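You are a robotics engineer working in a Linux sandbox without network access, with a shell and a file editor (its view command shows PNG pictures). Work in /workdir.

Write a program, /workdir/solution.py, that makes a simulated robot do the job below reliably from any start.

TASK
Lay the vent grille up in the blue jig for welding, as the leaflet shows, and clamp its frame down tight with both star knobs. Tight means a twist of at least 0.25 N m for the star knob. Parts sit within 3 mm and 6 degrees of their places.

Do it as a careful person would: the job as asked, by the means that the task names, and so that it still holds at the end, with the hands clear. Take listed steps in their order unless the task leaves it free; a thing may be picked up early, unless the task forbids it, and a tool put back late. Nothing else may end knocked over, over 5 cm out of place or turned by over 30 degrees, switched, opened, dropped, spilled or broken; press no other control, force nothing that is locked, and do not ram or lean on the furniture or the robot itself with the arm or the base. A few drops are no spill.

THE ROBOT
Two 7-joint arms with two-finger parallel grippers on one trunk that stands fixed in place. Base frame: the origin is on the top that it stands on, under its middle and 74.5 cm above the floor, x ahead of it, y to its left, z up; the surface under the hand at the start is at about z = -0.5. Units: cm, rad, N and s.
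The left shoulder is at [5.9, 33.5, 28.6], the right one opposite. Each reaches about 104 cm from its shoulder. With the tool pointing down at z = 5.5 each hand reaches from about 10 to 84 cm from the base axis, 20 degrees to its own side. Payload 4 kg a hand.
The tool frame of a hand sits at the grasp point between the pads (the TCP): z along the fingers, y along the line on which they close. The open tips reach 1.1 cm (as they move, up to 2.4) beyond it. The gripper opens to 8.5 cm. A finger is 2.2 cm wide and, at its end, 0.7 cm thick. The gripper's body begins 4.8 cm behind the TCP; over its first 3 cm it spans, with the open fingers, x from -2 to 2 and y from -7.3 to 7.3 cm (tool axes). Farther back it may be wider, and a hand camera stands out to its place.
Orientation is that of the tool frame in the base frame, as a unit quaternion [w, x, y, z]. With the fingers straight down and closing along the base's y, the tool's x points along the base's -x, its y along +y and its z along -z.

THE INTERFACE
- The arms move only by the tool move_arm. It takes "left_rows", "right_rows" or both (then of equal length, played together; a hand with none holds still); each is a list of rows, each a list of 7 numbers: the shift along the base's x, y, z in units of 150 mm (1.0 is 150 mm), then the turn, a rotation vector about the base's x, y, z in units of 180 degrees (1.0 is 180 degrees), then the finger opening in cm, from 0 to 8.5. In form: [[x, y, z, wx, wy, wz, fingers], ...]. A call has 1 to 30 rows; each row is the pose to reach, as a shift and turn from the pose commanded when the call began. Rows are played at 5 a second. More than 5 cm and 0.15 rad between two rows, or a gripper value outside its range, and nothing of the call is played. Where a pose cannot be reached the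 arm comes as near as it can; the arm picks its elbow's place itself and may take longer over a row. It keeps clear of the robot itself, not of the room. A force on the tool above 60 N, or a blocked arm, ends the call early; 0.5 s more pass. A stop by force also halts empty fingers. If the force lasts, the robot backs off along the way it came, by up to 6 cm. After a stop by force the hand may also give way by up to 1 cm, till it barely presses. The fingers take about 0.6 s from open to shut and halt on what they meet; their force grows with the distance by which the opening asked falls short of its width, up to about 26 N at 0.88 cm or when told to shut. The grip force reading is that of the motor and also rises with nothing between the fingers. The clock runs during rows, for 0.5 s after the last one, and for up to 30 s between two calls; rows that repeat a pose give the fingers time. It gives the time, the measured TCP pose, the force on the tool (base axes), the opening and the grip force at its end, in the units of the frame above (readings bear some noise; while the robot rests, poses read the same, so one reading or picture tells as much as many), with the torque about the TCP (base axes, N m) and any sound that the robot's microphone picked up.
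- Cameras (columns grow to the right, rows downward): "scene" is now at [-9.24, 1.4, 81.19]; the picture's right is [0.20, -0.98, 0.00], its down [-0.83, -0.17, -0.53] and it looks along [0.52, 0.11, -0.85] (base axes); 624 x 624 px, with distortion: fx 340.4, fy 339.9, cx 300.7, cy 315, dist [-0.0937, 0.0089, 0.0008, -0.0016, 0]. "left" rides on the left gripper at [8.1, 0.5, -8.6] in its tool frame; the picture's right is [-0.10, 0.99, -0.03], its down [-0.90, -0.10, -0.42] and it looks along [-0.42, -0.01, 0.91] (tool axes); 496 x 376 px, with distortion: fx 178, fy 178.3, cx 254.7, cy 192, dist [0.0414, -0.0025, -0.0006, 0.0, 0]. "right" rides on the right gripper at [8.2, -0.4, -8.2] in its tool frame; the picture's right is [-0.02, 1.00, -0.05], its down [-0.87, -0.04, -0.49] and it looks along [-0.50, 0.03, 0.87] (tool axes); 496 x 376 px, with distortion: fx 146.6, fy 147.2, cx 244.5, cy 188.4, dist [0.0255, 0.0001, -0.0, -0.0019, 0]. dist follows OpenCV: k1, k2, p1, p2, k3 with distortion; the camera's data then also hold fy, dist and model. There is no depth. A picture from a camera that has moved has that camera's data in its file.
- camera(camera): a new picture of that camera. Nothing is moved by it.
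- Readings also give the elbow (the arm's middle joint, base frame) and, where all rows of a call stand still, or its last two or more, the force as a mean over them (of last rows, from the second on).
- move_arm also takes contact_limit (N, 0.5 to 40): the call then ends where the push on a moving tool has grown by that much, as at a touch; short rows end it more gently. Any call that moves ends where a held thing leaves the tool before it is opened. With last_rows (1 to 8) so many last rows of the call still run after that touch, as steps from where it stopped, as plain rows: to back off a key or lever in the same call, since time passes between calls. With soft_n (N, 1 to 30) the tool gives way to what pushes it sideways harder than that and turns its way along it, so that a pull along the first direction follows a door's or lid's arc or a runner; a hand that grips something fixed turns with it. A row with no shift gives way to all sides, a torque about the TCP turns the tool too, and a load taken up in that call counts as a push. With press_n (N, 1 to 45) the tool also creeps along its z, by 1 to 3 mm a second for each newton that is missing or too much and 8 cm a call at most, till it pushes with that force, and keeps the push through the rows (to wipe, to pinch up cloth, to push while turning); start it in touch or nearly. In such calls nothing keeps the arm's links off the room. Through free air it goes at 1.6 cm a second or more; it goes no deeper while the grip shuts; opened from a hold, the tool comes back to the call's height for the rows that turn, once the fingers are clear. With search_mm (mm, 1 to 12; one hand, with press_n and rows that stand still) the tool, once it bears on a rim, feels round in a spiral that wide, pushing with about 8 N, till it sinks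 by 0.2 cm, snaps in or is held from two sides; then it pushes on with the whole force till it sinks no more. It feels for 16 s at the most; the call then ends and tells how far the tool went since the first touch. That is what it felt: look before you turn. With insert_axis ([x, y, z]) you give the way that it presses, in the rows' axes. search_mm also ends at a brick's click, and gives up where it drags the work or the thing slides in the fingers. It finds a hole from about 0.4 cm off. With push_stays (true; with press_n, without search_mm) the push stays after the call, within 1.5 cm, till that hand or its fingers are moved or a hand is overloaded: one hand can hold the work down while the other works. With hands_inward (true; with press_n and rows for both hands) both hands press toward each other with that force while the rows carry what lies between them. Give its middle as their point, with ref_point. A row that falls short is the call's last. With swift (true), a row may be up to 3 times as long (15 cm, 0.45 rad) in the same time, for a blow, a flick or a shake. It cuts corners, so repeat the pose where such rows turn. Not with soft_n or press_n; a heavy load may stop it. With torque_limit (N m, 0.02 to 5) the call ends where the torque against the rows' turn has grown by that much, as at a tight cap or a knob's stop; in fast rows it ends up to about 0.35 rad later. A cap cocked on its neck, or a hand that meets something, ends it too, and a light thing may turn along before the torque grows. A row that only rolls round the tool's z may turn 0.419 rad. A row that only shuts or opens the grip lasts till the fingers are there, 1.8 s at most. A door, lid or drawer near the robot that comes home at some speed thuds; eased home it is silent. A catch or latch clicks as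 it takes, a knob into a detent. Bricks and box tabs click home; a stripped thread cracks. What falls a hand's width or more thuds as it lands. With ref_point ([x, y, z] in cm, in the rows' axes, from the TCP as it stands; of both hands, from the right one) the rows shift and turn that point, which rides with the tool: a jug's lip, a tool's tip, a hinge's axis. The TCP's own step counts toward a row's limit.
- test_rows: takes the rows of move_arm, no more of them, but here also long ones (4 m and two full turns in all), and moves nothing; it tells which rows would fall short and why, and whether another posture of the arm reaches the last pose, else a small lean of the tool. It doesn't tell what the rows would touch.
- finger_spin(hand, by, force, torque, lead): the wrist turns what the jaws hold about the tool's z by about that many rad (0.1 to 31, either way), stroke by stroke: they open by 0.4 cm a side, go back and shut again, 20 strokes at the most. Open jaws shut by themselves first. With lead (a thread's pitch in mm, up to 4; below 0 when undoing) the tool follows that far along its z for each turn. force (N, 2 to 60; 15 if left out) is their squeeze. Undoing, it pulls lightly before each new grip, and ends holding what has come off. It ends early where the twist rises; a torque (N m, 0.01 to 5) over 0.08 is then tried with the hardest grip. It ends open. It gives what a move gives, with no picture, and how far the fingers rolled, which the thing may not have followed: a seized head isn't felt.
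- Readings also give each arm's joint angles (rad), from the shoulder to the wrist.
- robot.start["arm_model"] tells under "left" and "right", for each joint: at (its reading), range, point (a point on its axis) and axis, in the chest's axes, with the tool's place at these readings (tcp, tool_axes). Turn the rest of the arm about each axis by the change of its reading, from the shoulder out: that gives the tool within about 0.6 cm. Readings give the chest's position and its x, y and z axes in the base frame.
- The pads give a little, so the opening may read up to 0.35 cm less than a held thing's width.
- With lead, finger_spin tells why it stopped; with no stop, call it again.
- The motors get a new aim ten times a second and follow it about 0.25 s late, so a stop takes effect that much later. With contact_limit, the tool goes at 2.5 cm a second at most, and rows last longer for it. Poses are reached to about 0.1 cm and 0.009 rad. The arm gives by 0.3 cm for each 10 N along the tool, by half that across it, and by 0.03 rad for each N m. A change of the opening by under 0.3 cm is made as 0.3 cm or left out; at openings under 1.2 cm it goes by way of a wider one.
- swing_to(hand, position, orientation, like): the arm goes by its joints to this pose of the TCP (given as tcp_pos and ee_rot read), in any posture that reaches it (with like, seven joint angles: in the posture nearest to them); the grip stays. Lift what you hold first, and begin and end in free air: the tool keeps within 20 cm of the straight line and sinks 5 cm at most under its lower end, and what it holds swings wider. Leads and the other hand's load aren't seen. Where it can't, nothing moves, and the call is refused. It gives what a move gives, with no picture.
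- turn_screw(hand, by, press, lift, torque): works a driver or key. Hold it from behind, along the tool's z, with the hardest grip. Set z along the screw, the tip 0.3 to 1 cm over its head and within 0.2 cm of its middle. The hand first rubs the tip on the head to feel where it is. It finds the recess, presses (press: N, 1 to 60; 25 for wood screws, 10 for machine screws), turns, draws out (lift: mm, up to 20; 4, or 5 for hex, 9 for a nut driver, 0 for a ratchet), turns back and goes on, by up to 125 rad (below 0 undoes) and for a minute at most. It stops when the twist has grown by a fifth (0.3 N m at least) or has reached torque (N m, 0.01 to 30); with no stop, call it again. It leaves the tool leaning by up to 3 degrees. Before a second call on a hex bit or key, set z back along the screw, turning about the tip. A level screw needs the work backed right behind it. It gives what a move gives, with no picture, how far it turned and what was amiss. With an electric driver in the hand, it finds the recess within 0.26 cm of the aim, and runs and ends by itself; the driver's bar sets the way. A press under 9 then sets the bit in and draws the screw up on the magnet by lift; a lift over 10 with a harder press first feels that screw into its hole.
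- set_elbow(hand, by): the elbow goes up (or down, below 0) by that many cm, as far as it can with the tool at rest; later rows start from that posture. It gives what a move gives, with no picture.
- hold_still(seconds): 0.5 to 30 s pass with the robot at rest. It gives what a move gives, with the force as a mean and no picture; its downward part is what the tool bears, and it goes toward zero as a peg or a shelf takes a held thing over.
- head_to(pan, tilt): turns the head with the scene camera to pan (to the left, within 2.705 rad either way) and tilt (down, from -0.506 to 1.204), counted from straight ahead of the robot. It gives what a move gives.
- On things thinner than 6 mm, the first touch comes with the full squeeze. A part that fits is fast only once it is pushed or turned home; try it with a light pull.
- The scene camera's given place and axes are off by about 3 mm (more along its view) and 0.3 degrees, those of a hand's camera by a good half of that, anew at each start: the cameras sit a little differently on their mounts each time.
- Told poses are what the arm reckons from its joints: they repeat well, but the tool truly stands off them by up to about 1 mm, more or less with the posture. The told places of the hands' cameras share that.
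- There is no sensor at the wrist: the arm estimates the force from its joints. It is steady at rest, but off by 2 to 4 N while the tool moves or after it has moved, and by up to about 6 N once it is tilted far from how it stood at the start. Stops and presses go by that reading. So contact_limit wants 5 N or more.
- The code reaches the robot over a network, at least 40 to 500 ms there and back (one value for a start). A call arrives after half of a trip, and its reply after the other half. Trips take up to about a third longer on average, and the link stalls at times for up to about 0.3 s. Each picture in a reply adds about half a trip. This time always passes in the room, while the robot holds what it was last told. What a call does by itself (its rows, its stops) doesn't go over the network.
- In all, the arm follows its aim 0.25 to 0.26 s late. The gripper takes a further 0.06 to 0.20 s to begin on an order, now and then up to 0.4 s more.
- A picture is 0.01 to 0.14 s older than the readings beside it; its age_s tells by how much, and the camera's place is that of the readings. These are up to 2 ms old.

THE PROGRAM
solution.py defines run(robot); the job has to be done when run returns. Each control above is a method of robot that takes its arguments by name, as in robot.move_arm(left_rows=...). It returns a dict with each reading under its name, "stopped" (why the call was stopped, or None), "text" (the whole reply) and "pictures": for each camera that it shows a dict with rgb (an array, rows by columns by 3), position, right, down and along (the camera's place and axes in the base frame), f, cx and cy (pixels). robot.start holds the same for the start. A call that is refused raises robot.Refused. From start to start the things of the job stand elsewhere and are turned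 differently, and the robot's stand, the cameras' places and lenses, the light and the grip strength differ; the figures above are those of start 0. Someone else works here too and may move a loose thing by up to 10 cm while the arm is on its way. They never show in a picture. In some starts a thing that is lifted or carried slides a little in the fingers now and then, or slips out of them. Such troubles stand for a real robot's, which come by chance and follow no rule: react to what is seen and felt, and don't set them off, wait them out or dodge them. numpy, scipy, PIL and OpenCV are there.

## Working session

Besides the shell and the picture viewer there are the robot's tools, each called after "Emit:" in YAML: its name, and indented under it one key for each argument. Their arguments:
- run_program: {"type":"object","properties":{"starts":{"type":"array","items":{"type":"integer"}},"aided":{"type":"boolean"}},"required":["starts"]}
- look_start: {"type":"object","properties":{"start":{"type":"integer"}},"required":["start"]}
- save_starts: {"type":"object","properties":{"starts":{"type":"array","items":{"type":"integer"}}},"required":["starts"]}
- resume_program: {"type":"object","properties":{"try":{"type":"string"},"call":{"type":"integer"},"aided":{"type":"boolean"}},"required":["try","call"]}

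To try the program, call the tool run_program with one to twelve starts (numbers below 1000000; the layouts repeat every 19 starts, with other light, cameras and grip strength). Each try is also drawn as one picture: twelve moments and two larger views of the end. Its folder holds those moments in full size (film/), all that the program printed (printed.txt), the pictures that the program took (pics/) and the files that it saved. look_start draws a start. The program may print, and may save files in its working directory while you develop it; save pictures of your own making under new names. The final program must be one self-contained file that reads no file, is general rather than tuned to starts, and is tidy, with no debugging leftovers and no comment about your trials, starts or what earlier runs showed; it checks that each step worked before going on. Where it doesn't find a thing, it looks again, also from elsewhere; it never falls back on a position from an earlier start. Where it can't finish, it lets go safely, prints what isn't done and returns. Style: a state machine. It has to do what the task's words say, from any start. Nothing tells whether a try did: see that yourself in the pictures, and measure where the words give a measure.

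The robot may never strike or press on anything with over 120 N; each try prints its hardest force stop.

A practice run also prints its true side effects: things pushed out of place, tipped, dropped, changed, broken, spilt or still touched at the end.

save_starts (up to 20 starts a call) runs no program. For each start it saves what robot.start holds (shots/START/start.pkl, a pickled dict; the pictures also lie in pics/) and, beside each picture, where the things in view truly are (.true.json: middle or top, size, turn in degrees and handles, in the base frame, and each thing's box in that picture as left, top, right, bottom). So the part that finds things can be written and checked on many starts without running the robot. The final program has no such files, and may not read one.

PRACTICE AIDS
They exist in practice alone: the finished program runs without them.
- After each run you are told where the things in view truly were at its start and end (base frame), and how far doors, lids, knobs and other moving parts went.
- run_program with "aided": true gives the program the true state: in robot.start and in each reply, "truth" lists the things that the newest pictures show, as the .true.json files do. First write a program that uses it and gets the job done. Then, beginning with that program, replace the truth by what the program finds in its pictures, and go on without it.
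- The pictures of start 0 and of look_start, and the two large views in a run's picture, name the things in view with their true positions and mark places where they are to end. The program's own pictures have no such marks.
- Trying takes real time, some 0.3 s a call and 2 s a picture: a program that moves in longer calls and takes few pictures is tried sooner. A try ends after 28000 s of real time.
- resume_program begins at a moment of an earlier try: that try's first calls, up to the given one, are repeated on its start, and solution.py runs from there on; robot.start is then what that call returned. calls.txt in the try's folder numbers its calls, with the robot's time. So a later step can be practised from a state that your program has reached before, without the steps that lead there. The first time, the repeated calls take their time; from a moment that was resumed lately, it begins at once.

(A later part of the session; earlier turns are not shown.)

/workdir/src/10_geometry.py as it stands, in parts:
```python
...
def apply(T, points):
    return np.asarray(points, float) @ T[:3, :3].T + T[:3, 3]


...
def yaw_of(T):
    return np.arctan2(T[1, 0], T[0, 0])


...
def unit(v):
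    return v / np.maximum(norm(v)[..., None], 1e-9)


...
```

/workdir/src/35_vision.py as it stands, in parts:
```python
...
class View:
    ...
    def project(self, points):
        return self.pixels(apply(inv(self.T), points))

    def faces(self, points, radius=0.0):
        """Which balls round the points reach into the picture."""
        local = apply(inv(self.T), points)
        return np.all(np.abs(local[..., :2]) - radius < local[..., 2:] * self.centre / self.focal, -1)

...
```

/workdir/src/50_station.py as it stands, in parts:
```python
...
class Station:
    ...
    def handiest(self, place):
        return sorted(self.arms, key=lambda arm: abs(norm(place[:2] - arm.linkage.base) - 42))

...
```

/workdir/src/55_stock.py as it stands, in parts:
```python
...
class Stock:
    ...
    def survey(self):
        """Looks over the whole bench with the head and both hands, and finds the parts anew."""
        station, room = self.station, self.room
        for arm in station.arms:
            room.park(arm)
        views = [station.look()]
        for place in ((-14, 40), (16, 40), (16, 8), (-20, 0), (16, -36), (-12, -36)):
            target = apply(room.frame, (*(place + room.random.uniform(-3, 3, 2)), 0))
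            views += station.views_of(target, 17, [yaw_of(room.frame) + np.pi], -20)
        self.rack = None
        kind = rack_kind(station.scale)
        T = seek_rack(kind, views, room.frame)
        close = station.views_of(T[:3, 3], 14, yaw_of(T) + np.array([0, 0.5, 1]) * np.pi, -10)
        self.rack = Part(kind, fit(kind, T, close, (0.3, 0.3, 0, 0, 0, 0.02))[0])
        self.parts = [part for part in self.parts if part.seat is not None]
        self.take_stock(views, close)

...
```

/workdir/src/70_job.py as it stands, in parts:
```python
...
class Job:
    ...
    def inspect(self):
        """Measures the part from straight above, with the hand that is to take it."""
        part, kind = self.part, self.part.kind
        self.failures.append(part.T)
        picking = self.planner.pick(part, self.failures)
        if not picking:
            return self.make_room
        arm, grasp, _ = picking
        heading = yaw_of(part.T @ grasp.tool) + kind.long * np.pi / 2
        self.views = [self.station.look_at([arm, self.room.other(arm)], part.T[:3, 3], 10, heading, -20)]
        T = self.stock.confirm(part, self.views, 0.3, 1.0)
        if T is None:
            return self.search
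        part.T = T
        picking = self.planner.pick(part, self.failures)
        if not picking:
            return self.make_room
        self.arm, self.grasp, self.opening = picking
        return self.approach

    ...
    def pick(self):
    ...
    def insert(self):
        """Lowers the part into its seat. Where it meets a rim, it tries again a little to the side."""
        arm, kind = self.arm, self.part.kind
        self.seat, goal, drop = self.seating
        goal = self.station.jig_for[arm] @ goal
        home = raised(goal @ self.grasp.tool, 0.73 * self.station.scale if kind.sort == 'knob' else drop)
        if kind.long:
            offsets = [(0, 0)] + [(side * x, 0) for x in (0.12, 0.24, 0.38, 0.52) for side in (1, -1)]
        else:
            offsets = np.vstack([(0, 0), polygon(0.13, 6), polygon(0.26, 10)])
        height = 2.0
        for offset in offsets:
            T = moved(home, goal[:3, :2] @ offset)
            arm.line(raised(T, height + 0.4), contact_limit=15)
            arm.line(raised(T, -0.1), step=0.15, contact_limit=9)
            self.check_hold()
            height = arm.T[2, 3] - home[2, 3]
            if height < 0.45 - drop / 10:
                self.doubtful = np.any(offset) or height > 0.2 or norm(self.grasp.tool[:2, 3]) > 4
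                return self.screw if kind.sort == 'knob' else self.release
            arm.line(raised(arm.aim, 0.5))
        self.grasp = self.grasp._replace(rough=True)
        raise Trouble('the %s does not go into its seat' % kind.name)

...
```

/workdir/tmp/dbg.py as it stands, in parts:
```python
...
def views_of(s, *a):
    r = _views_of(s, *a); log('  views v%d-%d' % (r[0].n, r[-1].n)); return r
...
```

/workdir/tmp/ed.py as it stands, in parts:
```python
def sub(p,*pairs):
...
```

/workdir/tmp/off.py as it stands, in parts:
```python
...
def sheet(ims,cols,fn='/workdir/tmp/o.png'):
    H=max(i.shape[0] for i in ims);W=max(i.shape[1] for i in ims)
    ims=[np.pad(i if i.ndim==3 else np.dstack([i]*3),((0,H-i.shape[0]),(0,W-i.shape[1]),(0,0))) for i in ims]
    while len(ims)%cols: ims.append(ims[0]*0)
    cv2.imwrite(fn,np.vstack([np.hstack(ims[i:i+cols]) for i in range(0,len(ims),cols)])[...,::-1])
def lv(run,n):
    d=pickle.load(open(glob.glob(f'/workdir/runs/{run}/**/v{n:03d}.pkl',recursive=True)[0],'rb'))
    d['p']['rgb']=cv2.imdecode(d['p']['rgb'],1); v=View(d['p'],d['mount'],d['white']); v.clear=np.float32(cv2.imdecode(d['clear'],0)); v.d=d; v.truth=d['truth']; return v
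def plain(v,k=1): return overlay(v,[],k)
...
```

```bash
cd /workdir; cat src/50_station.py; cat src/60_planner.py
```

```text
# ---------------------------------------------------------------- the work station

class Station:
    """The robot's arms and cameras, and the fixed things: jig, leaflet and room."""

    def __init__(self, robot):
        self.robot = robot
        self.arms = [Arm(robot, 'left'), Arm(robot, 'right')]
        self.mount = {camera: np.eye(4) for camera in ('scene', 'left', 'right')}
        self.white = {camera: np.ones(3) for camera in self.mount}
        self.jig_for = {}
        self.jig = self.scale = self.room = self.jig_shape = None

    def look(self, arm=None):
        """A new picture from an arm's camera or the head's."""
        camera = arm.side if arm else 'scene'
        view = View(self.robot.camera(camera=camera)['pictures'][camera], self.mount[camera], self.white[camera])
        for each in self.arms:
            for hull in finger_hulls(each.opening):
                view.cover(apply(each.T, hull))
            balls = each.links(each.q)
            for *centre, radius in balls if each is arm else np.vstack([balls, carried(each.T, hand_balls(each.opening))]):
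                view.cover(centre + radius * BALL)
        for solid in self.room.trunk if self.room else ():
            view.cover(solid.corners[solid.corners[:, 2] < 60])
        return view

    def bring(self, arm, T):
        """Takes an arm to a pose, with the other one out of the way."""
        self.room.park(self.room.other(arm))
        self.room.go(arm, T)

    def look_at(self, arms, target, distance, heading, pitch):
        """A hand's picture of a place, from as near to the given side as the room allows."""
        def cost(option):
            arm, turn, lean, more, aside, gap = option
            return 60 * arms.index(arm) + abs(turn) + 2 * abs(lean - pitch) + 3 * more + 12 * abs(aside) - 15 * gap

        options = itertools.product(arms, range(-180, 180, 15), range(-30, 31, 10), (0, 4, 9), (0, 6, -6), (4, 2))
        failed = 0
        for arm, turn, lean, more, aside, gap in sorted(options, key=cost):
            T = tool_pose(target, heading + turn * DEG, lean * DEG) @ pose((-1, aside, -distance - more))
            if T[2, 3] > self.room.level + self.room.headroom + 2.4 and failed < 3 and self.room.reaches(arm, T, 8.5, gap):
                with contextlib.suppress(Trouble):
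                    self.bring(arm, T)
                    arm.grip(8.5)
                    return self.look(arm)
                failed += 1
        raise Trouble('no hand can get a look at that place')

    def handiest(self, place):
        return sorted(self.arms, key=lambda arm: abs(norm(place[:2] - arm.linkage.base) - 42))

    def views_of(self, target, distance, headings, pitch):
        """Pictures of a place from several sides, by the hand that suits it."""
        views = []
        for heading in headings:
            with contextlib.suppress(Trouble):
                views.append(self.look_at(self.handiest(target), target, distance, heading, pitch))
        return views or [self.look()]

    def balance(self, camera, views):
        """Takes the bench's grey as white for a camera."""
        bench = grid(self.room.frame, (-35, 22), (-55, 55), 1.0)
        beside = np.any(np.abs(apply(inv(self.jig), bench)[..., :2]) > PLATE + 3, -1)
        rgb = np.vstack([values[seen & beside] for values, seen in (view.read(view.rgb, bench) for view in views)])
        white = np.median((rgb + 1) / (rgb.mean(1, keepdims=True) + 1), 0)
        self.white[camera] *= white
        for view in views:
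            view.rgb /= white

    def spot_jig(self, view):
        """Finds the blue plate and the leaflet behind it in a picture of the head's. Says whether it did."""
        points = grid(np.eye(4), (-5, 95), (-80, 80), 0.25)
        rgb, seen = view.read(cv2.GaussianBlur(view.rgb, (0, 0), 1), points)
        blue = np.log((rgb[..., 2] + 4) / (rgb[..., 0] + 4))
        mask = cv2.morphologyEx(np.uint8(blue > np.median(blue[seen]) + 0.25), cv2.MORPH_OPEN, np.ones((5, 5)))
        labels, count = ndimage.label(mask)
        if not count:
            return False
        middle, sides, angle = cv2.minAreaRect(np.float32(points[labels == 1 + np.bincount(labels[labels > 0] - 1).argmax(), :2]))
        scales = (np.sort(sides) - 0.2) / PLATE / 2
        if np.any(np.abs(scales - 1) > 0.15) or abs(scales[0] - scales[1]) > 0.07:
            return False
        self.scale = scales[1]
        self.jig = pose((*middle, 0.4), wrapped((angle + 90 * (sides[0] > sides[1])) * DEG, np.pi))
        self.room = Room(self.arms, raised(self.jig, -PLATE_THICKNESS), self.spot_leaflet(view))
        return True

    def spot_leaflet(self, view):
        """The leaflet is a bright sheet that leans back behind the jig. Gives a frame at its foot, scaled to its size."""
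        bench, light = raised(self.jig, -PLATE_THICKNESS), np.log(view.rgb.mean(2) + 8)
        (half, height), shares = LEAFLET, np.linspace(0.03, 0.97, 20)

        def contrasts(feet, yaw, size, reach):
            rims = [[(0, half * (2 * share - 1), z) for share in shares for z in (inset, height - inset)]
                    + [(0, y, height * share) for share in shares for y in (half - inset, inset - half)] for inset in (reach, -reach)]
            rims = apply(scaled(pose(yaw=yaw), size) @ motion(turn=(0, LEAFLET_LEAN, 0)), rims)
            values, seen = view.read(light, apply(bench, feet[:, None, None] + rims))
            return ((values[:, 0] - values[:, 1]).clip(-0.2, 0.2) * seen.all(1)).sum(1)

        foot, yaw, size = np.array([25.0, 0, 0]), 0.0, 0.98
        for wide, step, reach in ((1, 0.4, 0.7), (0.25, 0.15, 0.35)):
            feet = grid(pose(foot), (-7 * wide, 7 * wide), (-10 * wide, 10 * wide), step).reshape(-1, 3)
            shapes = list(itertools.product(yaw + np.linspace(-0.2, 0.2, 7) * step, size + np.linspace(-0.15, 0.15, 7) * step))
            scores = np.array([contrasts(feet, *shape, reach) for shape in shapes])
            (yaw, size), foot = shapes[scores.max(1).argmax()], feet[scores.max(0).argmax()]
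        return bench @ scaled(pose(foot, yaw), size)

    def touch(self, arms, place, heading):
        """The height of a thing's top at about a place, by a light touch with shut fingers."""
        high = max(self.room.level + self.room.headroom + 1 - place[2], 3)
        for gap, pitch, turn, arm in itertools.product((3, 1), (0, 10, -10), sorted(range(-180, 180, 30), key=abs), arms):
            T = tool_pose(place + 1.1 * abs(pitch) * DEG * UP, heading + turn * DEG, pitch * DEG) @ pose((0, 0, -tip_reach(0)))
            if all(self.room.reaches(arm, raised(T, height), 4, gap) for height in (-1, high)):
                arm.grip(0)
                self.bring(arm, raised(T, high))
                if not arm.line(raised(T, 1.8), contact_limit=9):
                    arm.line(raised(T, -1.5), step=0.1, contact_limit=7)
                sunk = T[2, 3] - arm.T[2, 3]
                arm.line(raised(T, high))
                return place[2] - sunk
        raise Trouble('no hand can touch that place')

    def calibrate(self, arm):
        """Touches the empty jig and looks at it from all sides. Sets the camera's mount; gives the jig's x, y, z, yaw and scale."""
        height = self.touch([arm], self.jig[:3, 3], yaw_of(self.jig))
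        if height < self.jig[2, 3] - 1.4:
            raise Trouble('the %s hand does not feel the plate' % arm.side)
        sides = [(20, 20, 10, 5), (110, -20, 14, 0), (200, -20, 9, -8), (290, 20, 9, -6), (335, 0, 19, 0)]
        home = np.arctan2(*(arm.linkage.base - self.jig[:2, 3])[::-1])
        views = [self.look_at([arm], apply(self.jig, (0, y, 0)), distance, home + heading * DEG, pitch)
                 for heading, pitch, distance, y in sides]
        self.balance(arm.side, views)
        shape = jig_shape(1.0)
        guess = np.r_[self.jig[:2, 3], height, yaw_of(self.jig), self.scale, np.zeros(6)]
        for doubt in (0.7, 0.2):
            spread = np.r_[np.array([1, 1, 0, 0.012, 0.02]) * doubt, 0.15, 0.15, 0.2, 0.003, 0.003, 0.003]

            def placing(x, view):
                p = guess + x * spread
                return inv(view.told @ motion(p[5:8], p[8:])) @ scaled(pose(p[:3], p[3]), p[4])

            x, _, _, found = match(shape, 'blue', views, placing, 11)
            guess = guess + x * spread
        if found.mean() < 0.4:
            raise Trouble('the %s camera does not make out the jig' % arm.side)
        self.mount[arm.side] = motion(guess[5:8], guess[8:])
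        self.jig_for[arm] = pose(guess[:3], guess[3])
        return guess[:5]

    def measure_jig(self):
        """Measures the jig with both hands, and sets the head's camera true by it."""
        *place, yaw, self.scale = np.mean([self.calibrate(arm) for arm in self.arms], 0)
        self.jig, self.jig_shape = pose(place, yaw), jig_shape(self.scale)
        for arm in self.arms:
            self.room.park(arm)
        view = self.look()
        self.balance('scene', [view])

        def mount(x):
            return motion(x[:3] * (0.3, 0.3, 0.5), x[3:] * 0.006)

        x, _, _, found = match(self.jig_shape, 'blue', [view], lambda x, v: inv(v.told @ mount(x)) @ self.jig, 6)
        self.mount['scene'] = mount(x * (found.mean() > 0.2))
        view.T = view.told @ self.mount['scene']
        self.room = Room(self.arms, raised(self.jig, -PLATE_THICKNESS * self.scale), self.spot_leaflet(view))


# ---------------------------------------------------------------- planning the grasps

# The tool's pose in the part's frame; a rough grasp holds the part too loosely to seat it.
Grasp = collections.namedtuple('Grasp', 'tool width rough cost')

# How much wider than the part the fingers open, how far they keep from other things, and what that costs.
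APPROACHES = [(2.0, 0.4, 0.0), (1.0, 0.2, 0.7), (0.5, 0.2, 2.0), (0.5, 0, 6.0)]
RELEASE = 0.8


def holds(kind):
    """Where the pads can take a part: a frame whose y runs between them, the width there,
    half the size of the patch that they bear on, and whether the hold is rough."""
    length, thickness, height = kind.half
    if kind.sort == 'knob':
        for k in range(12):
            yield pose((0, 0, 0.54 * height), k * 30 * DEG), (1.81, 2)[k % 2] * length, (0.9, 0.46 * height), k % 2 == 1
    elif kind.sort == 'ring':
        for k in range(24):
            yield pose(yaw=k * 15 * DEG), 2 * length, (0.5, height), False
            yield pose(yaw=k * 15 * DEG) @ pose((0, (-1) ** k * (length - 0.25), 0)), 0.5, (0.5, height), True
    else:
        most = min(int((length - 1.1) / 1.35), 6)
        for k, step, askew in itertools.product(range(4), range(-most, most + 1), (0, 10, -10, 20, -20)):
            across, up = (height, thickness) if k % 2 else (thickness, height)
            width = 2 * (across * np.cos(askew * DEG) + up * abs(np.sin(askew * DEG)))
            yield motion((1.35 * step, 0, 0), ((90 * k + askew) * DEG, 0, 0)), width, (2, up), askew != 0
        for k in () if kind.long else (1, -1):
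            yield pose(yaw=k * np.pi / 2), 2 * length, (thickness, height), True


def grasps(kind):
    found = []
    pad = grid(SIDEWAYS, (-1, 1), (-1.95, -0.05), 0.1).reshape(-1, 3)
    for pitch, beyond in itertools.product(range(-180, 180, 10), (0.8, 0.55, 0.3, 0.12, -0.1, -0.4)):
        tips = tool_pose((0, 0, 0), 0, pitch * DEG) @ pose((0, 0, beyond))
        for frame, width, patch, rough in holds(kind):
            if abs(tips[2, 2]) < 0.75 and not (kind.round and width > 1):
                continue
            bite = np.all(np.abs(apply(tips, pad)[:, ::2]) < patch, 1).sum() * 0.01
            tool = frame @ tips @ pose((0, 0, -tip_reach(width)))
            if bite > 0.55 and clearance(carried(tool, hand_balls(width)[4:]), [kind.hull]) > 0.7:
                lean = kind.tilt(tool_pose((0, 0, 0), 0) @ inv(tool))
                found.append(Grasp(tool, width, rough, 2 / bite + norm(frame[:2, 3]) / 3 + (lean / 0.4) ** 2 + 4 * rough))
    return sorted(found, key=lambda grasp: grasp.cost)


def leeway(relief, tools, opening, margin):
    """How much lower the hand could go from each of many poses."""
    balls = carried(tools, hand_balls(opening)[4:])
    return np.minimum(relief.above(carried(tools, finger_points(opening)), margin).min(-1) - 0.08,
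                      (relief.above(balls[..., :3], 2) - balls[..., 3]).min(-1) - 0.4)


class Planner:
    """Chooses how a part is picked up, and how it goes on from there."""

    def __init__(self, stock):
        self.stock, self.station, self.room = stock, stock.station, stock.room
        self.grasps = {kind: grasps(kind) for kind in stock.kinds}

    def hover(self, kind, grasp, T):
        """The tool's pose straight over T at which its load is clear of everything."""
        lowest = apply(T @ inv(grasp.tool), kind.hull.corners)[:, 2].min()
        return raised(T, max(2.0, self.room.level + self.room.headroom + 0.5 + 0.1 * kind.half[0] - lowest))

    def works(self, arm, kind, grasp, T, opening):
        return self.room.reaches(arm, T, opening, 0.6) and self.room.reaches(arm, self.hover(kind, grasp, T), opening, 0.8)

    def pick(self, part, failures):
        """The arm, the grasp and the opening with which to take a part, unlike the tool poses that failed, or None."""
        kind, relief = part.kind, self.stock.relief(part)
        options = [grasp for grasp in self.grasps[kind] if part.T[2] @ grasp.tool[:, 2] < -0.45]
        tools, widths = part.T @ np.array([grasp.tool for grasp in options]), np.array([grasp.width for grasp in options])
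        costs, openings = np.full(len(options), np.inf), np.zeros(len(options))
        for (wider, margin, cost), width in itertools.product(APPROACHES, set(widths)):
            k = np.flatnonzero((widths == width) & np.isinf(costs))
            opening = min(width + wider, 8.5)
            k = k[(leeway(relief, tools[k], opening, margin) > 0) & (leeway(relief, tools[k], width, 0) > 0)]
            costs[k], openings[k] = cost, opening
        costs += [grasp.cost for grasp in options] + (np.arccos(-tools[:, 2, 2].clip(-1, 1)) / 0.4) ** 2
        for T in failures:
            costs += 2 * np.exp(-(((tools - T) * (2, 2, 2, 0.3)) ** 2).sum((1, 2)))
        ranking = [(costs[k] + abs(norm(part.T[:2, 3] - arm.linkage.base) - 40) / 8, k, arm)
                   for k in np.flatnonzero(np.isfinite(costs)) for arm in self.room.arms]
        picks = ((arm, options[k], openings[k]) for _, k, arm in sorted(ranking, key=lambda entry: entry[0])
                 if self.works(arm, kind, options[k], tools[k], openings[k]))
        tried = []
        for arm, grasp, opening in itertools.islice(picks, 250):
            grasp = grasp._replace(rough=grasp.rough or not kind.is_level(part.T))
            if self.seating(arm, kind, grasp, relief):
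                return arm, grasp, opening
            tried.append((arm, grasp, opening))
        if not tried:
            return None
        return next((pick for pick in tried[:10] if self.meeting(pick[0], kind, pick[1], relief)), tried[0])

    def dragging(self, part):
        """An arm, the pose at which its shut fingertips bear on a part, and a shift that takes the part into the open."""
        room, relief = self.room, self.stock.relief(part)
        points, places = apply(part.T, part.kind.shape.points), apply(part.T, part.kind.shape.core * (1, 0.3 + 0.7 * part.kind.round, 0.5))
        places[:, 2] -= Relief(room.frame, part.solids()).above(places, 0.3)

        def hindrance(way):
            path = points + np.linspace(0.1, 1, 10)[:, None, None] * way
            return (np.mean(relief.above(path) < -0.25) + np.mean(~self.stock.possible(path))
                    + 0.3 * np.mean(relief.above(path[-1], 2) < -0.25) + room.random.uniform(0, 0.03))

        ways = sorted(np.c_[polygon(4, 16), np.zeros(16)], key=hindrance)[:5]
        for way, place in itertools.product(ways, places[np.argsort(norm(places - part.T[:3, 3]))]):
            for pitch, turn in itertools.product((0, 20, -20), range(0, 360, 30)):
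                T = tool_pose(place + 1.1 * abs(pitch) * DEG * UP, yaw_of(part.T) + turn * DEG, pitch * DEG) @ pose((0, 0, -tip_reach(0)))
                tools = np.array([moved(T, share * way) for share in np.linspace(0, 1, 9)] + [raised(T, room.headroom)])
                for arm in self.station.handiest(place) if leeway(relief, tools, 0, 0.2).min() > 0 else ():
                    if all(room.reaches(arm, tool, 0, 0.8) for tool in tools[[0, -2, -1]]):
                        return arm, T, way
        raise Trouble('no hand can get at the %s where it lies' % part.kind.name)

    def seating(self, arm, kind, grasp, relief):
        """A free seat that the arm can put its load in: its number, the part's pose there in the jig's frame,
        and how far over that the fingers have to let go. None if there is none."""
        if grasp.rough or kind is not self.stock.wanted():
            return None
        jig, opening = self.station.jig_for[arm], grasp.width + RELEASE
        for lean, seat in itertools.product((0, 0.025, 0.05) if kind.round else (0,), self.stock.free_seats(kind)):
            goals = jig @ kind.seats[seat] @ kind.twins
            away = unit(np.r_[goals[0, :2, 3] - arm.linkage.base, 0])
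            goals[:, :3, :3] = motion(turn=lean * np.cross(UP, away))[:3, :3] @ goals[:, :3, :3]
            tools = goals @ grasp.tool
            drops = np.maximum(-leeway(relief, tools, opening, 0.2), -leeway(relief, tools, grasp.width, 0.2)).clip(0)
            fits = (drops <= 1.4 * (kind.sort == 'ring')) & (tools[:, 2, 2] < (-0.995 if kind.sort == 'knob' else -0.75))
            ways = [k for k in np.flatnonzero(fits) if self.works(arm, kind, grasp, raised(tools[k], drops[k]), opening)]
            if ways:
                k = max(ways, key=lambda k: self.ease(arm, raised(tools[k], drops[k]), opening))
                return seat, inv(jig) @ goals[k], drops[k]
        return None

    def ease(self, arm, T, opening):
        q = arm.linkage.inverse(T)
        return min(self.room.spare(arm, q, opening), 4) - abs(q[6])

    def meeting(self, arm, kind, grasp, relief):
        """For a bar that is held by its edges: a grasp by which the other arm can seat it,
        and a pose in the air at which both hands can hold it. None if there is none."""
        if kind.sort != 'bar' or grasp.rough or grasp.width < kind.half[2]:
            return None
        room, taker = self.room, self.room.other(arm)
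        hand = carried(grasp.tool, hand_balls(grasp.width + 2))
        free = (second for second in self.grasps[kind]
                if not second.rough and second.width < kind.half[2] and ball_gap(hand, carried(second.tool, hand_balls(3))) > 1.8)
        free = list(itertools.islice(free, 60))
        second = next((second for second in free if self.seating(taker, kind, second, relief)), free[0])
        down = motion(turn=turn_onto(unit(grasp.tool[:3, 2] + second.tool[:3, 2]), -UP))
        for z, y, x, yaw in itertools.product((4, 10, 16), (0, 10, -10), (38, 30, 46), range(0, 360, 15)):
            T = pose((x, y, room.level + room.headroom + z), yaw * DEG) @ down
            postures = [[each.linkage.inverse(T @ tool @ pose((0, 0, -back)), 0.1) for back in (0, 6)]
                        for each, tool in ((arm, grasp.tool), (taker, second.tool))]
            if all(q is not None for pair in postures for q in pair) and all(
                    min(room.spare(arm, q, 4, other_q=p), room.spare(taker, p, 3) - 2, room.spare(arm, q, 4) - 2) > 0
                    for q, p in zip(postures[0], postures[1][::-1])):
                return second, T
        return None

    def resting(self, arm, part, grasp):
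        """The tool's pose that stands its load on a bare place of the bench, as upright as may be."""
        kind, room, relief = part.kind, self.room, self.stock.relief(part)
        places = grid(room.frame, *BENCH, 3.0).reshape(-1, 3)
        walls = np.min([solid.gap(places + UP) for solid in room.fixed], 0)
        costs = 0.3 * norm(places - part.T[:3, 3]) + 2 * (13 - walls).clip(0) + room.random.uniform(0, 4, len(places))
        for each in room.arms:
            costs += (np.abs(norm(places[:, :2] - each.linkage.base) - 46) - 16).clip(0)
        places = places[np.argsort(costs)]
        places = places[on_bench(room.frame, places, 8) & (relief.above(places, 4) > -0.1)][:120]
        leans = [motion(turn=(roll * DEG, 0, 0)) @ tool_pose((0, 0, 0), 0, pitch * DEG)
                 for roll in range(-20, 21, 10) for pitch in range(-60, 41, 10)]
        for lean in sorted(leans, key=lambda T: kind.tilt(T @ inv(grasp.tool)) + 0.1 * T[2, 2] + 0.5 * abs(T[2, 1])):
            body = lean @ inv(grasp.tool)
            start = pose((*-body[:2, 3], -apply(body, kind.shape.points)[:, 2].min())) @ lean
            for (longer, margin), place in itertools.product(((1.6, 3), (1, 4), (1, 2)), places):
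                tools = np.array([pose(place, yaw * DEG) for yaw in range(0, 360, 30)]) @ start
                points = carried(tools @ inv(grasp.tool), kind.shape.points[kind.shape.few] * (longer, 1, 1))
                bare = np.all((relief.above(points, margin) > -0.1) & on_bench(room.frame, points, 4), 1)
                for k in np.flatnonzero(bare & (leeway(relief, tools, grasp.width + 2, 0.4) > -0.3)):
                    if (min(solid.gap(points[k]).min() for solid in room.fixed) > 3
                            and room.reaches(arm, tools[k], 8.5, 2) and self.works(arm, kind, grasp, tools[k], 8.5)):
                        return tools[k]
        raise Trouble('there is no bare place for the %s' % kind.name)
```

```bash
cd /workdir; for f in runs/01[356]_*/log.txt; do grep -E "has_slid knob" -A3 $f | grep -E "has_slid|play insert" | sed 's/  */ /g' | sed -E 's/.*has_slid knob (v[0-9]+) \[[^]]*\] d/\1/; s/ play insert (\[[^]]*\]) F (\[[^]]*\]).*op [0-9.]+ ?(stop)?.*/ -> \1 \2 \3/; s/ 0.00 / /' | tr '\n' ' ' | sed "s/ v/\n  v/g; s#^#${f:5:13} #"; echo; done | cut -c1-190
```

```text
013_start11/l v197 [-0.14 -0. 0.1 ] [-0.1 1.7 0. ] sup 0.91 err [-0.1 -0.03 -0.1 ] tilt 2/0  -> [ 0.01 -0.05 0.1 ] [-1. -1. 3.] 
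  v236 [ 0.1 0.04 -0.12] [ 0. 3.8 -0. ] sup 0.93 err [-0.19 33.6 4.12] tilt 4/0  -> [ 0.01 -0. 0.06] [ 1. -0. -1.]  
013_start13/l v245 [-0.06 0.01 0.02] [-0. 0.3 -0. ] sup 0.53 err [-10.21 -2.21 6.31] tilt 0/0
  v245 [-0.21 0.01 0.15] [ 0. 2.5 -0. ] sup 0.88 err [-10.36 -2.21 6.18] tilt 3/0
  v247 [-0.08 0.01 0.09] [-0. -0.2 0. ] sup 0.77 err [-10.18 -2.24 6.23] tilt 0/0  -> [ 0.06 -0.04 0.26] [ 2. -0. -1.] stop
  v252 [-0.15 0.01 0.02] [0. 0.2 0. ] sup 0.87 err [-0.07 0. -0.09] tilt 0/0  -> [ 0.06 -0.04 0.35] [ 0. -1. -1.] stop 

013_start17/l v183 [-0.15 0. 0.17] [-0. 2.2 -0. ] sup 0.91 err [-33.2 -35.43 5.72] tilt 2/0
  v185 [ 0.04 -0.01 0. ] [-0.1 -0. 0. ] sup 0.84 err [-33.4 -35.42 5.88] tilt 0/0  -> [ 0.01 -0.13 0.06] [-1. -1. 4.] 
  v190 [-0.08 0.01 0.12] [ 0. -0.9 0. ] sup 0.71 err [-0.06 0.01 -0.13] tilt 1/0  -> [0.06 0.02 0.25] [-0. 2. 7.]  
013_start4/lo v227 [-0.18 -0.01 0.08] [0. 1.5 0. ] sup 0.90 err [-0.15 0.02 -0.02] tilt 2/0  -> [ 0.05 -0.05 0.12] [2. 3. 2.] stop
  v232 [-0.07 -0.01 -0.01] [0. 0.2 0. ] sup 0.55 err [-17.77 -30.7 4.13] tilt 0/0
  v232 [-0.07 -0.01 -0.03] [0. 2.8 0. ] sup 0.85 err [-17.77 -30.69 4.15] tilt 3/0
  v234 [ 0.01 -0.01 0.03] [ 0. -0.3 0. ] sup 0.87 err [-17.78 -30.7 4.06] tilt 0/0  -> [0.01 0.02 0.12] [-1. 1. 3.]  
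013_start8/lo v176 [ 0.02 -0. -0.09] [ 0.1 1.9 -0. ] sup 0.80 err [ 0.05 -0.03 0.03] tilt 2/0  -> [ 0.07 0.03 -0.02] [ 2. 2. -1.]  
015_start20/l v236 [-0.15 0.04 0.19] [ 0. 1.3 -0. ] sup 0.81 err [ 0.16 0.19 -0.25] tilt 1/0  -> [-0.02 0.04 0.08] [-2. 0. 2.] 
  v241 [-0.15 -0.02 0. ] [-0. 2.1 0. ] sup 0.83 err [ -0.11 -32.4 3.87] tilt 2/0  -> [0.07 0.07 0.07] [-0. 2. 0.]  
015_start22/l v239 [-0.04 0. -0.01] [0.1 1.9 0. ] sup 0.86 err [-45.26 -5.21 6.16] tilt 2/0  -> [ 0.01 -0.05 0.24] [-1. -2. 7.] 
  v244 [-0.14 -0.05 0.07] [ 0. 1.4 -0. ] sup 0.83 err [-0.18 0.02 -0.05] tilt 1/0  -> [ 0.02 -0. 0.23] [-1. -4. 4.]  
015_start24/l v246 [-0.03 0. 0.13] [ 0.2 1.2 -0. ] sup 0.99 err [11.58 -0.44 6.31] tilt 1/0  -> [ 0.01 -0.02 0.44] [ 3. -1. 1.] stop
  v251 [-0.14 0.02 0.21] [ 0.1 0.1 -0. ] sup 0.83 err [-0.06 -0.02 -0.16] tilt 0/0  -> [-0.03 -0.07 0.15] [1. 0. 1.]  
015_start26/l v234 [-0.1 0. 0.18] [0.1 3.4 0. ] sup 0.95 err [ 17.04 -15.82 5.85] tilt 4/180  -> [ 0.09 -0.01 0.06] [0. 2. 4.] 
  v251 [ 0.18 0.02 -0.27] [-0. 4.3 0. ] sup 0.98 err [0.21 0.02 0.29] tilt 4/0  -> [ 0.04 -0.02 -0.02] [ 2. -1. -1.]  
015_start28/l v315 [-0.05 0.01 -0.01] [-0. 0.3 0. ] sup 0.56 err [ 18.25 -15.48 6.48] tilt 0/0
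  v315 [-0.03 0. -0.05] [-0. 2.9 0. ] sup 0.92 err [ 18.26 -15.49 6.52] tilt 3/0
  v317 [ 0.12 -0. -0.05] [-0. -0.8 0. ] sup 0.98 err [ 9.38 52.85 6.55] tilt 1/0  -> [ 0.01 -0.01 0.27] [0. 0. 6.] 
  v322 [-0.06 -0.02 0.08] [0. 2.2 0. ] sup 0.88 err [-0.05 0.15 -0.1 ] tilt 2/0  -> [0.02 0.01 0.32] [-2. -1. 6.]  

016_start1007 v123 [-0.06 0.03 0.05] [0.1 1. 0. ] sup 0.92   -> [ 0.01 -0.04 0.21] [-1. -2. 5.] 
  v128 [-0.2 -0.01 0.22] [-0. 0.4 0. ] sup 0.86   -> [0.02 0.04 0.23] [ 0. -2. 6.]  
016_start1009 v117 [-0.12 0.01 0.12] [ 0. 0.9 -0. ] sup 0.83   -> [ 0. -0.05 0.19] [-2. 0. 8.] 
  v128 [-0.7 -0.03 0.78] [ 0. -0.3 -0. ] sup 0.74   -> [ 0.04 -0. 0.21] [1. 0. 4.]  
016_start1011 v129 [0.01 0.04 0.07] [0.1 2.9 0. ] sup 0.83   -> [-0.11 0.02 0.15] [-2. 2. 5.] 
  v134 [-0.62 0.01 0.62] [ 0.1 -3.9 0. ] sup 0.74   -> [ 0.03 0.01 -0.01] [-1. 2. 0.]  
016_start1013 v140 [-0.01 0.01 -0.01] [-0. 3.2 -0. ] sup 0.86   -> [0.03 0.02 0.21] [2. 1. 4.] 
  v145 [0.13 0.01 0.17] [0.1 1.9 0. ] sup 0.90   -> [0. 0.06 0.55] [-1. 0. 1.] stop  -> [-0.04 0.16 0.55] [-2. 2. 1.] stop
  v159 [ 0. 0. -0.09] [-0. 3.6 -0. ] sup 0.97 
  v161 [ 0.07 -0. -0.08] [-0. 0.3 0. ] sup 0.92   -> [0.04 0.09 0.37] [ 1. -2. 8.]  
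016_start1015 v135 [-0.11 -0.01 -0.08] [ 0. 0.2 -0. ] sup 0.59 
  v135 [ 0.13 0.01 -0.37] [ 0. 5.2 -0. ] sup 0.94 
  v137 [-0.18 -0.02 0.23] [-0. -1. 0.] sup 0.88   -> [0. 0.01 0.47] [-2. 2. 0.] stop
  v142 [ 0.05 -0.01 -0.06] [0. 3.4 0. ] sup 0.87   -> [-0.01 -0.04 -0.05] [-2. -2. 0.]  
016_start1017 v123 [-0.26 -0.01 0.29] [ 0. 1.3 -0. ] sup 0.79   -> [ 0.01 -0.08 0.17] [-0. -1. 0.] stop
  v128 [-0.05 -0.02 0.13] [-0. -0.3 0. ] sup 0.87   -> [0.01 0.03 0.25] [-2. -1. 6.]  
016_start1019 v123 [-0.14 0. 0.15] [0.1 1.3 0. ] sup 0.79   -> [-0.09 -0.02 -0. ] [-1. -0. -2.] 
  v134 [-0.01 0.02 -0.03] [-0. 2.9 -0. ] sup 0.94   -> [-0.02 0.01 0.03] [0. 0. 0.]  
016_start1021 v123 [-0.11 0.02 0.48] [0. 1.3 0. ] sup 0.92   -> [-0.03 0.01 0.5 ] [ 1. -0. 2.] stop
  v128 [ 0.12 0. -0.14] [ 0.1 4.4 -0. ] sup 0.91   -> [-0. 0.03 0.19] [-1. -2. 7.]  
016_start1023 v135 [-0.4 -0.02 0.3 ] [-0.1 -0.2 0. ] sup 0.79   -> [0.07 0.03 0.06] [ 0. -2. 3.] 
  v167 [-0.02 0.01 0.02] [0. 2.7 0. ] sup 0.87   -> [-0.03 -0.02 0.06] [-2. 0. 2.]  
016_start1025 v117 [-0.16 0.03 0.08] [0.1 1.9 0. ] sup 0.72   -> [-0.01 0.02 0.15] [-1. 2. 3.] 
  v122 [ 0.22 0.03 -0.13] [0. 4.2 0. ] sup 0.96   -> [-0.02 -0.01 0.15] [-1. -0. 2.]  
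```

```bash
cd /workdir/tmp; cat > t1.py <<'E'
from off import *
ims=[]
for n in (144,145,146,147):
    try:
        v=lv('016_start1013',n); 
        im=plain(v,2) if v.d['cam']!='scene' else plain(v,2)[300:900,300:900]
        if v.d['cam']!='scene': im=im[200:752,200:800]
        ims.append(im)
    except Exception as e: print(e)
sheet(ims,2)
E
python3 t1.py
```

```text
(no output)
```

View /workdir/tmp/o.png

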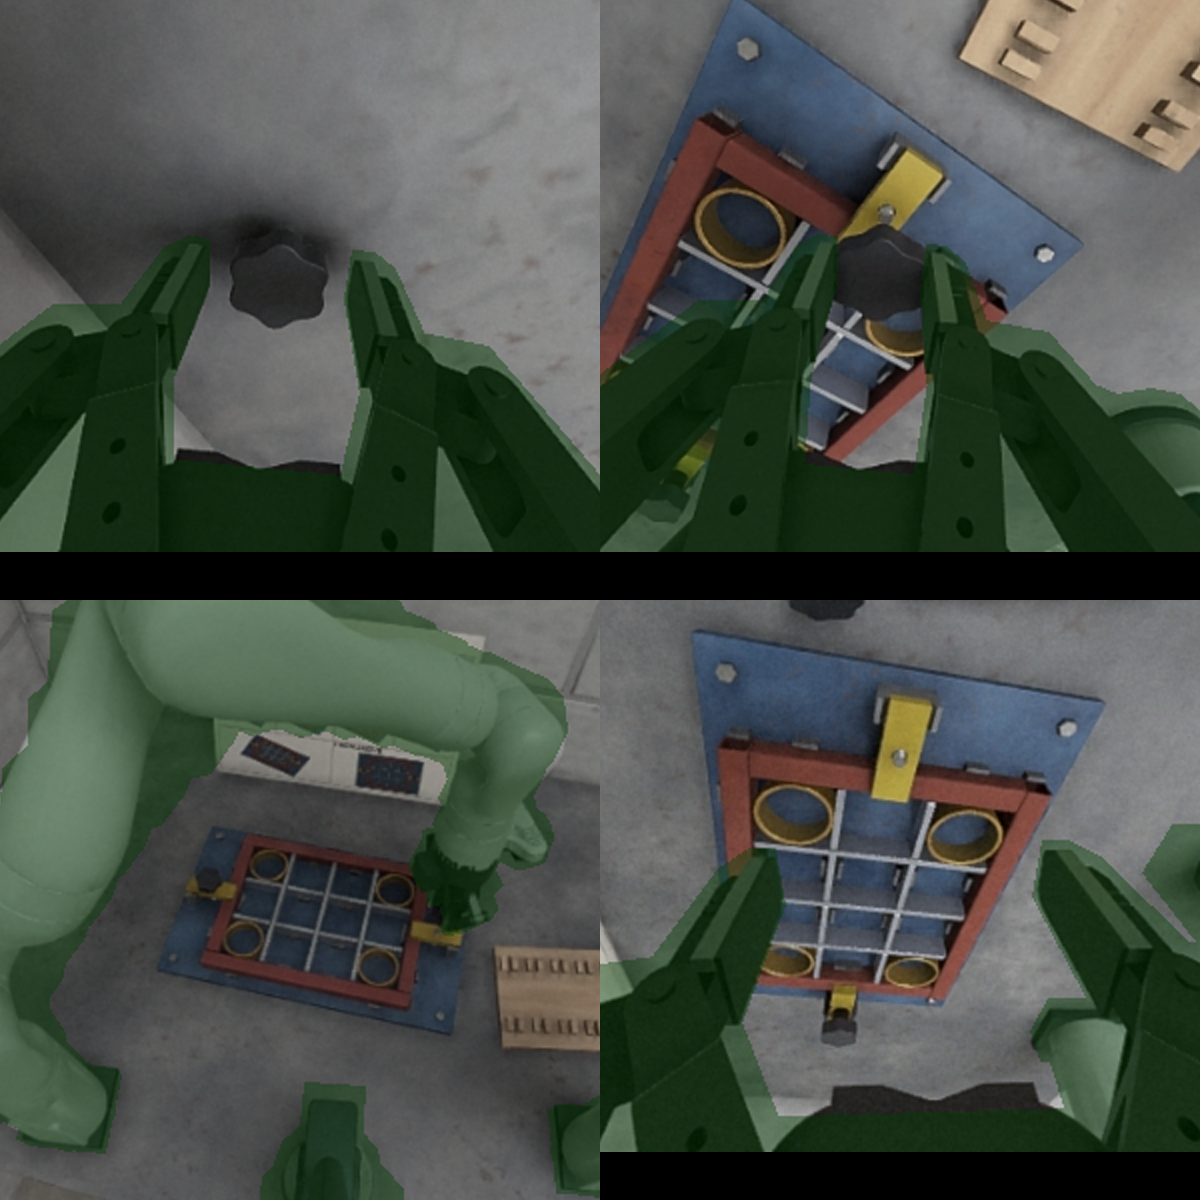

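```bash
cd /workdir/tmp; cat b4.py | head -40; cat ../src/40_room.py | head -60; cat > t1.py <<'E'
from off import *
ims=[]
P=np.array([34.5,-59.1,0.7])
for n in list(range(12,22))+list(range(141,151)):
    v=lv('016_start1023',n)
    u=v.project(P)
    if v.faces(P) and 0<u[0]<v.rgb.shape[1] and 0<u[1]<v.rgb.shape[0]:
        im=np.pad(plain(v,1),((40,40),(40,40),(0,0))); x,y=np.int32(u)
        im=cv2.resize(im[y:y+80,x:x+80],None,fx=3,fy=3,interpolation=cv2.INTER_CUBIC); cv2.putText(im,str(n),(3,15),0,.5,(255,255,0)); ims.append(im)
sheet(ims,6)
E
python3 t1.py
```

```text
# replay first surveys
from cases import *
import b3
part,of=eval(sys.argv[2])
for j,f in enumerate(sorted(glob.glob('/workdir/runs/%s/log.txt'%sys.argv[1]))):
    if j%of!=part: continue
    run=f.split('/')[-2]; s=open(f).read(); a=re.search(r'seek_rack rack v(\d+)',s); b=re.search(r'survey rack v(\d+)',s)
    if not b: continue
    a,b=int(a[1]),int(b[1]); views=[lv(run,i) for i in range(a,b)]; close=[lv(run,i) for i in range(b,b+3)]
    st,_=stock_of(lv(run,b+3)); st.parts=[]; b3.B[:]=[]; t=time.time(); st.take_stock(views,close); tr=[t for v in views+close for t in v.truth or []]; o=[]
    for p in st.parts:
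        bl=[b for b,T in b3.B if T is p.T][0]; e=err(p.kind,p.T,tr)
        o.append('%s%.2f%s'%(''.join(w[0] for w in p.kind.name.split()),bl,'' if e is None or norm(e[:3])<.35 else '!%.1f'%norm(e[:3])))
    print(run[9:],' '.join(o),len(o),'%.0fs'%(time.time()-t),flush=True)


# ---------------------------------------------------------------- the room

BENCH = (-42.0, 36.0), (-60.0, 60.0)
LEAFLET, LEAFLET_LEAN = (21.0, 30.2), 15 * DEG


def on_bench(frame, points, margin):
    low, high = np.transpose(BENCH)
    places = apply(inv(frame), points)[..., :2]
    return np.all((places > low + margin) & (places < high - margin), -1)


class Room:
    """What the arms keep clear of, and ways between it. Its frame lies on the bench under the jig's middle."""

    def __init__(self, arms, frame, leaflet):
        self.arms, self.frame, self.level = arms, frame, frame[2, 3]
        self.headroom = 6.0
        self.barred, self.trail = collections.defaultdict(list), collections.defaultdict(list)
        self.random = np.random.default_rng(0)
        (_, back), (right, left) = BENCH
        lean, _, top = apply(motion(turn=(0, LEAFLET_LEAN, 0)), LEAFLET[1] * UP)
        half = LEAFLET[0] + 0.4
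        self.leaflet = Prism([(-0.4, 0), (15, 0), (15, top + 0.5), (lean - 0.3, top + 0.5)], -half, half, leaflet @ SIDEWAYS)
        self.feet = [box((-15, 8.7), 3.2, (-2, 11.3)), Prism(polygon(6.0, 12), -2, 7)]
        self.trunk = [Prism([(-4.5, 10), (3, 10), (-6, 50), (-6, 72), (-14, 72), (-14, 50)], -3.2, 3.2, SIDEWAYS),
                      box((-17, -2), 9, (70, 90))]
        for arm in arms:
            self.feet += [Prism(polygon(5.2, 12, *arm.linkage.base), -2, 20), box(5, 5, (-2, 1.5), pose((*arm.linkage.base, 0)))]
            self.trunk.append(Prism(polygon(6.5, 12, *arm.linkage.base), 20, 34))
        self.trunk += self.feet
        self.fixed = self.trunk + [self.leaflet, box((back, 300), 300, 300, frame), box(300, (left, 300), 300, frame),
                                   box((-25, back), (-300, right - 2), 22, frame)]

    def spare(self, arm, q, opening, extra=np.zeros((0, 4)), other_q=None):
        """The least gap of an arm, its hand and extra balls on the tool to the room, over one or many postures.
        The other arm counts if its posture is given."""
        T = arm.linkage.forward(q)[0]
        links, hand = arm.links(q)[..., 5:, :], carried(T, np.vstack([hand_balls(opening), extra]))
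        balls = np.concatenate([links, hand], -2).reshape(-1, 4)
        gap = clearance(balls, self.fixed)
        if other_q is None:
            return gap
        other = self.other(arm)
        hand = carried(other.linkage.forward(other_q)[0], hand_balls(other.opening))
        return min(gap, ball_gap(balls, np.vstack([other.links(other_q), hand])) - 0.5)

    def other(self, arm):
        return self.arms[arm is self.arms[0]]

    def reaches(self, arm, T, opening, gap):
        q = arm.linkage.inverse(T)
        return q is not None and all(norm(q - bad) > 0.2 for bad in self.barred[arm]) and self.spare(arm, q, opening) > gap

    def route(self, arm, goal, wary):
        """Postures that lead the arm and its load to the goal, high over the loose things, or None.
        A wary route also keeps well off the leaflet, and leaves room for a load that sticks out further than thought."""
        overhang = arm.load + 0.35 * (arm.load - arm.load[::-1])
```

View /workdir/tmp/o.png

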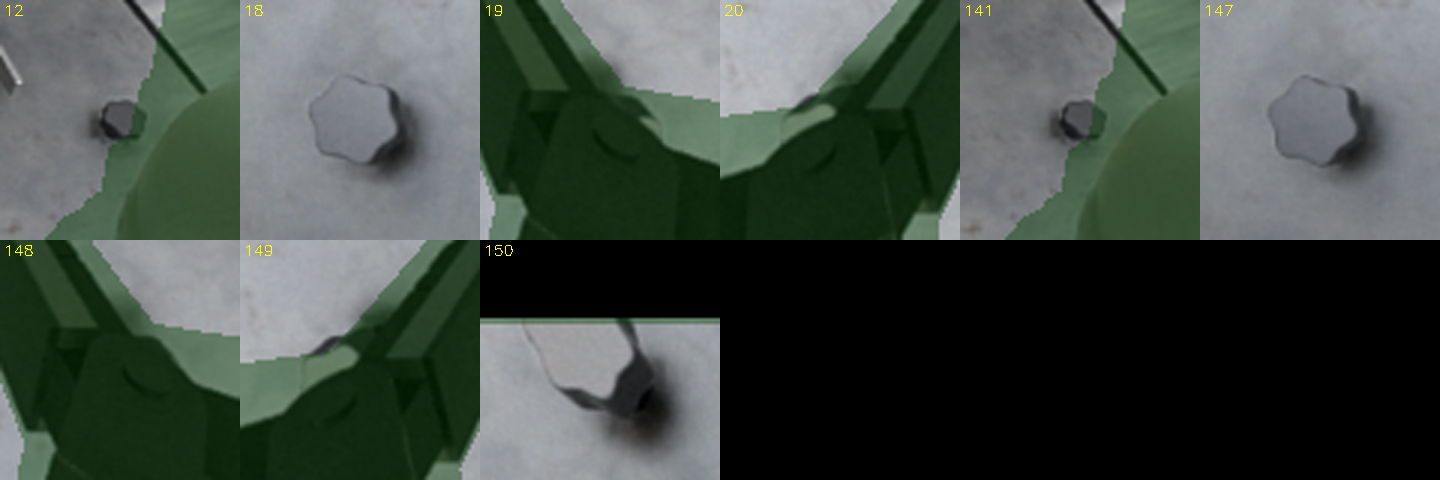

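```bash
cd /workdir/tmp; cat ed.py; cat > e1.py <<'E'
from ed import *
sub('55', '''        """Looks over the whole bench with the head and both hands, and finds the parts anew."""
        station, room = self.station, self.room
''', '''        """Looks over the whole bench with the head and both hands, each time from other places, and finds the parts anew."""
        station, room, again = self.station, self.room, self.rack is not None
''', '''            target = apply(room.frame, (*(place + room.random.uniform(-3, 3, 2)), 0))
            views += station.views_of(target, 17, [yaw_of(room.frame) + np.pi], -20)
''', '''            shift = (3 + 4 * again) * unit(room.random.normal(size=2))
            for side in (1, -1) if again else (1,):
                target = apply(room.frame, (*(place + side * shift), 0))
                views += station.views_of(target, 17, [yaw_of(room.frame) + np.pi + again * side], -20)
''')
sub('70', '''        """Measures the part from straight above, with the hand that is to take it."""
        part, kind = self.part, self.part.kind
        self.failures.append(part.T)
        picking = self.planner.pick(part, self.failures)
        if not picking:
            return self.make_room
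        arm, grasp, _ = picking
        heading = yaw_of(part.T @ grasp.tool) + kind.long * np.pi / 2
''', '''        """Measures the part from straight above, with the hand that is to take it."""
        part, kind = self.part, self.part.kind
        self.failures.append(part.T)
        picking = self.planner.pick(part, self.failures)
        arm = picking[0] if picking else self.station.handiest(part.T[:3, 3])[0]
        heading = yaw_of(part.T @ picking[1].tool if picking else part.T) + kind.long * np.pi / 2
''', '''            offsets = [(0, 0)] + [(side * x, 0) for x in (0.12, 0.24, 0.38, 0.52) for side in (1, -1)]
''', '''            steps = (0.12, 0), (0, 0.1), (0.24, 0), (0, 0.2), (0.38, 0), (0.52, 0)
            offsets = [(0, 0)] + [(side * x, side * y) for x, y in steps for side in (1, -1)]
''', '''        height = 2.0
''', '''        height, low_enough = 2.0, 0.8 if kind.sort == 'knob' else 0.45 - drop / 6
''', 'if height < 0.45 - drop / 10:', 'if height < low_enough:')
E
python3 e1.py; cat cases.py | head -40; grep -n "def yaw_of" -A4 ../src/10_geometry.py
```

```text
def sub(p,*pairs):
    import glob
    p=glob.glob('/workdir/src/'+p+'*')[0] if p[0].isdigit() else '/workdir/'+p
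    s=open(p).read()
    for a,b in zip(pairs[::2],pairs[1::2]):
        if isinstance(a,tuple):
            i=s.index(a[0]); j=s.index(a[1],i) if a[1] else len(s); s=s[:i]+b+s[j:]; continue
        assert s.count(a)==1,(p,a,s.count(a)); s=s.replace(a,b)
    open(p,'w').write(s)
from off import *
import re,functools
class FakeRoom:
    def __init__(s,jig,S):
        s.frame=raised(jig,-S); s.level=s.frame[2,3]; s.random=np.random.default_rng(0)
        s.feet=[box((-15, 8.7), 3.2, (-2, 11.3)), Prism(polygon(6.0, 12), -2, 7)]+[Prism(polygon(5.2,12,5.9,y),-2,20) for y in (33.5,-33.5)]
        s.fixed=s.feet+[box((25,300),21,300,s.frame)]
class FakeStation:
    def __init__(s,d):
        s.jig,s.scale=d['jig'],d['scale']; s.room=FakeRoom(s.jig,s.scale); s.jig_shape=js(s.scale)
js=functools.lru_cache(None)(jig_shape); kit=functools.lru_cache(None)(kit); rack_kind=functools.lru_cache(None)(rack_kind)
import off; off.kit=kit
def stock_of(v):
    st=Stock(FakeStation(v.d)); KS={k.name:k for k in st.kinds+[rack_kind(v.d['scale'])]}; cur=None
    for a,T,seat,c in v.d['parts']:
        p=Part(KS[a],T); p.seat=seat
        if a=='rack': st.rack=p
        else: st.parts.append(p)
        if c: cur=p
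    return st,cur
def confirms(pat,states='inspect|approach|pick|release',kinds='.*?'):
    for f in sorted(glob.glob('/workdir/runs/%s/log.txt'%pat)):
        run=f.split('/')[-2]; seen=set()
        for l in open(f):
            m=re.match(r'  fit (%s) (%s) v(\d+)'%(states,kinds),l)
            if m and m[3] not in seen:
                seen.add(m[3]); v=lv(run,int(m[3]))
                if v.truth is None: break
                st,cur=stock_of(v); v.n=int(m[3])
                if cur: yield run,m[1],v,st,cur
64:def yaw_of(T):
65-    return np.arctan2(T[1, 0], T[0, 0])
66-
67-
68-def wrapped(angle, period=2 * np.pi):
```

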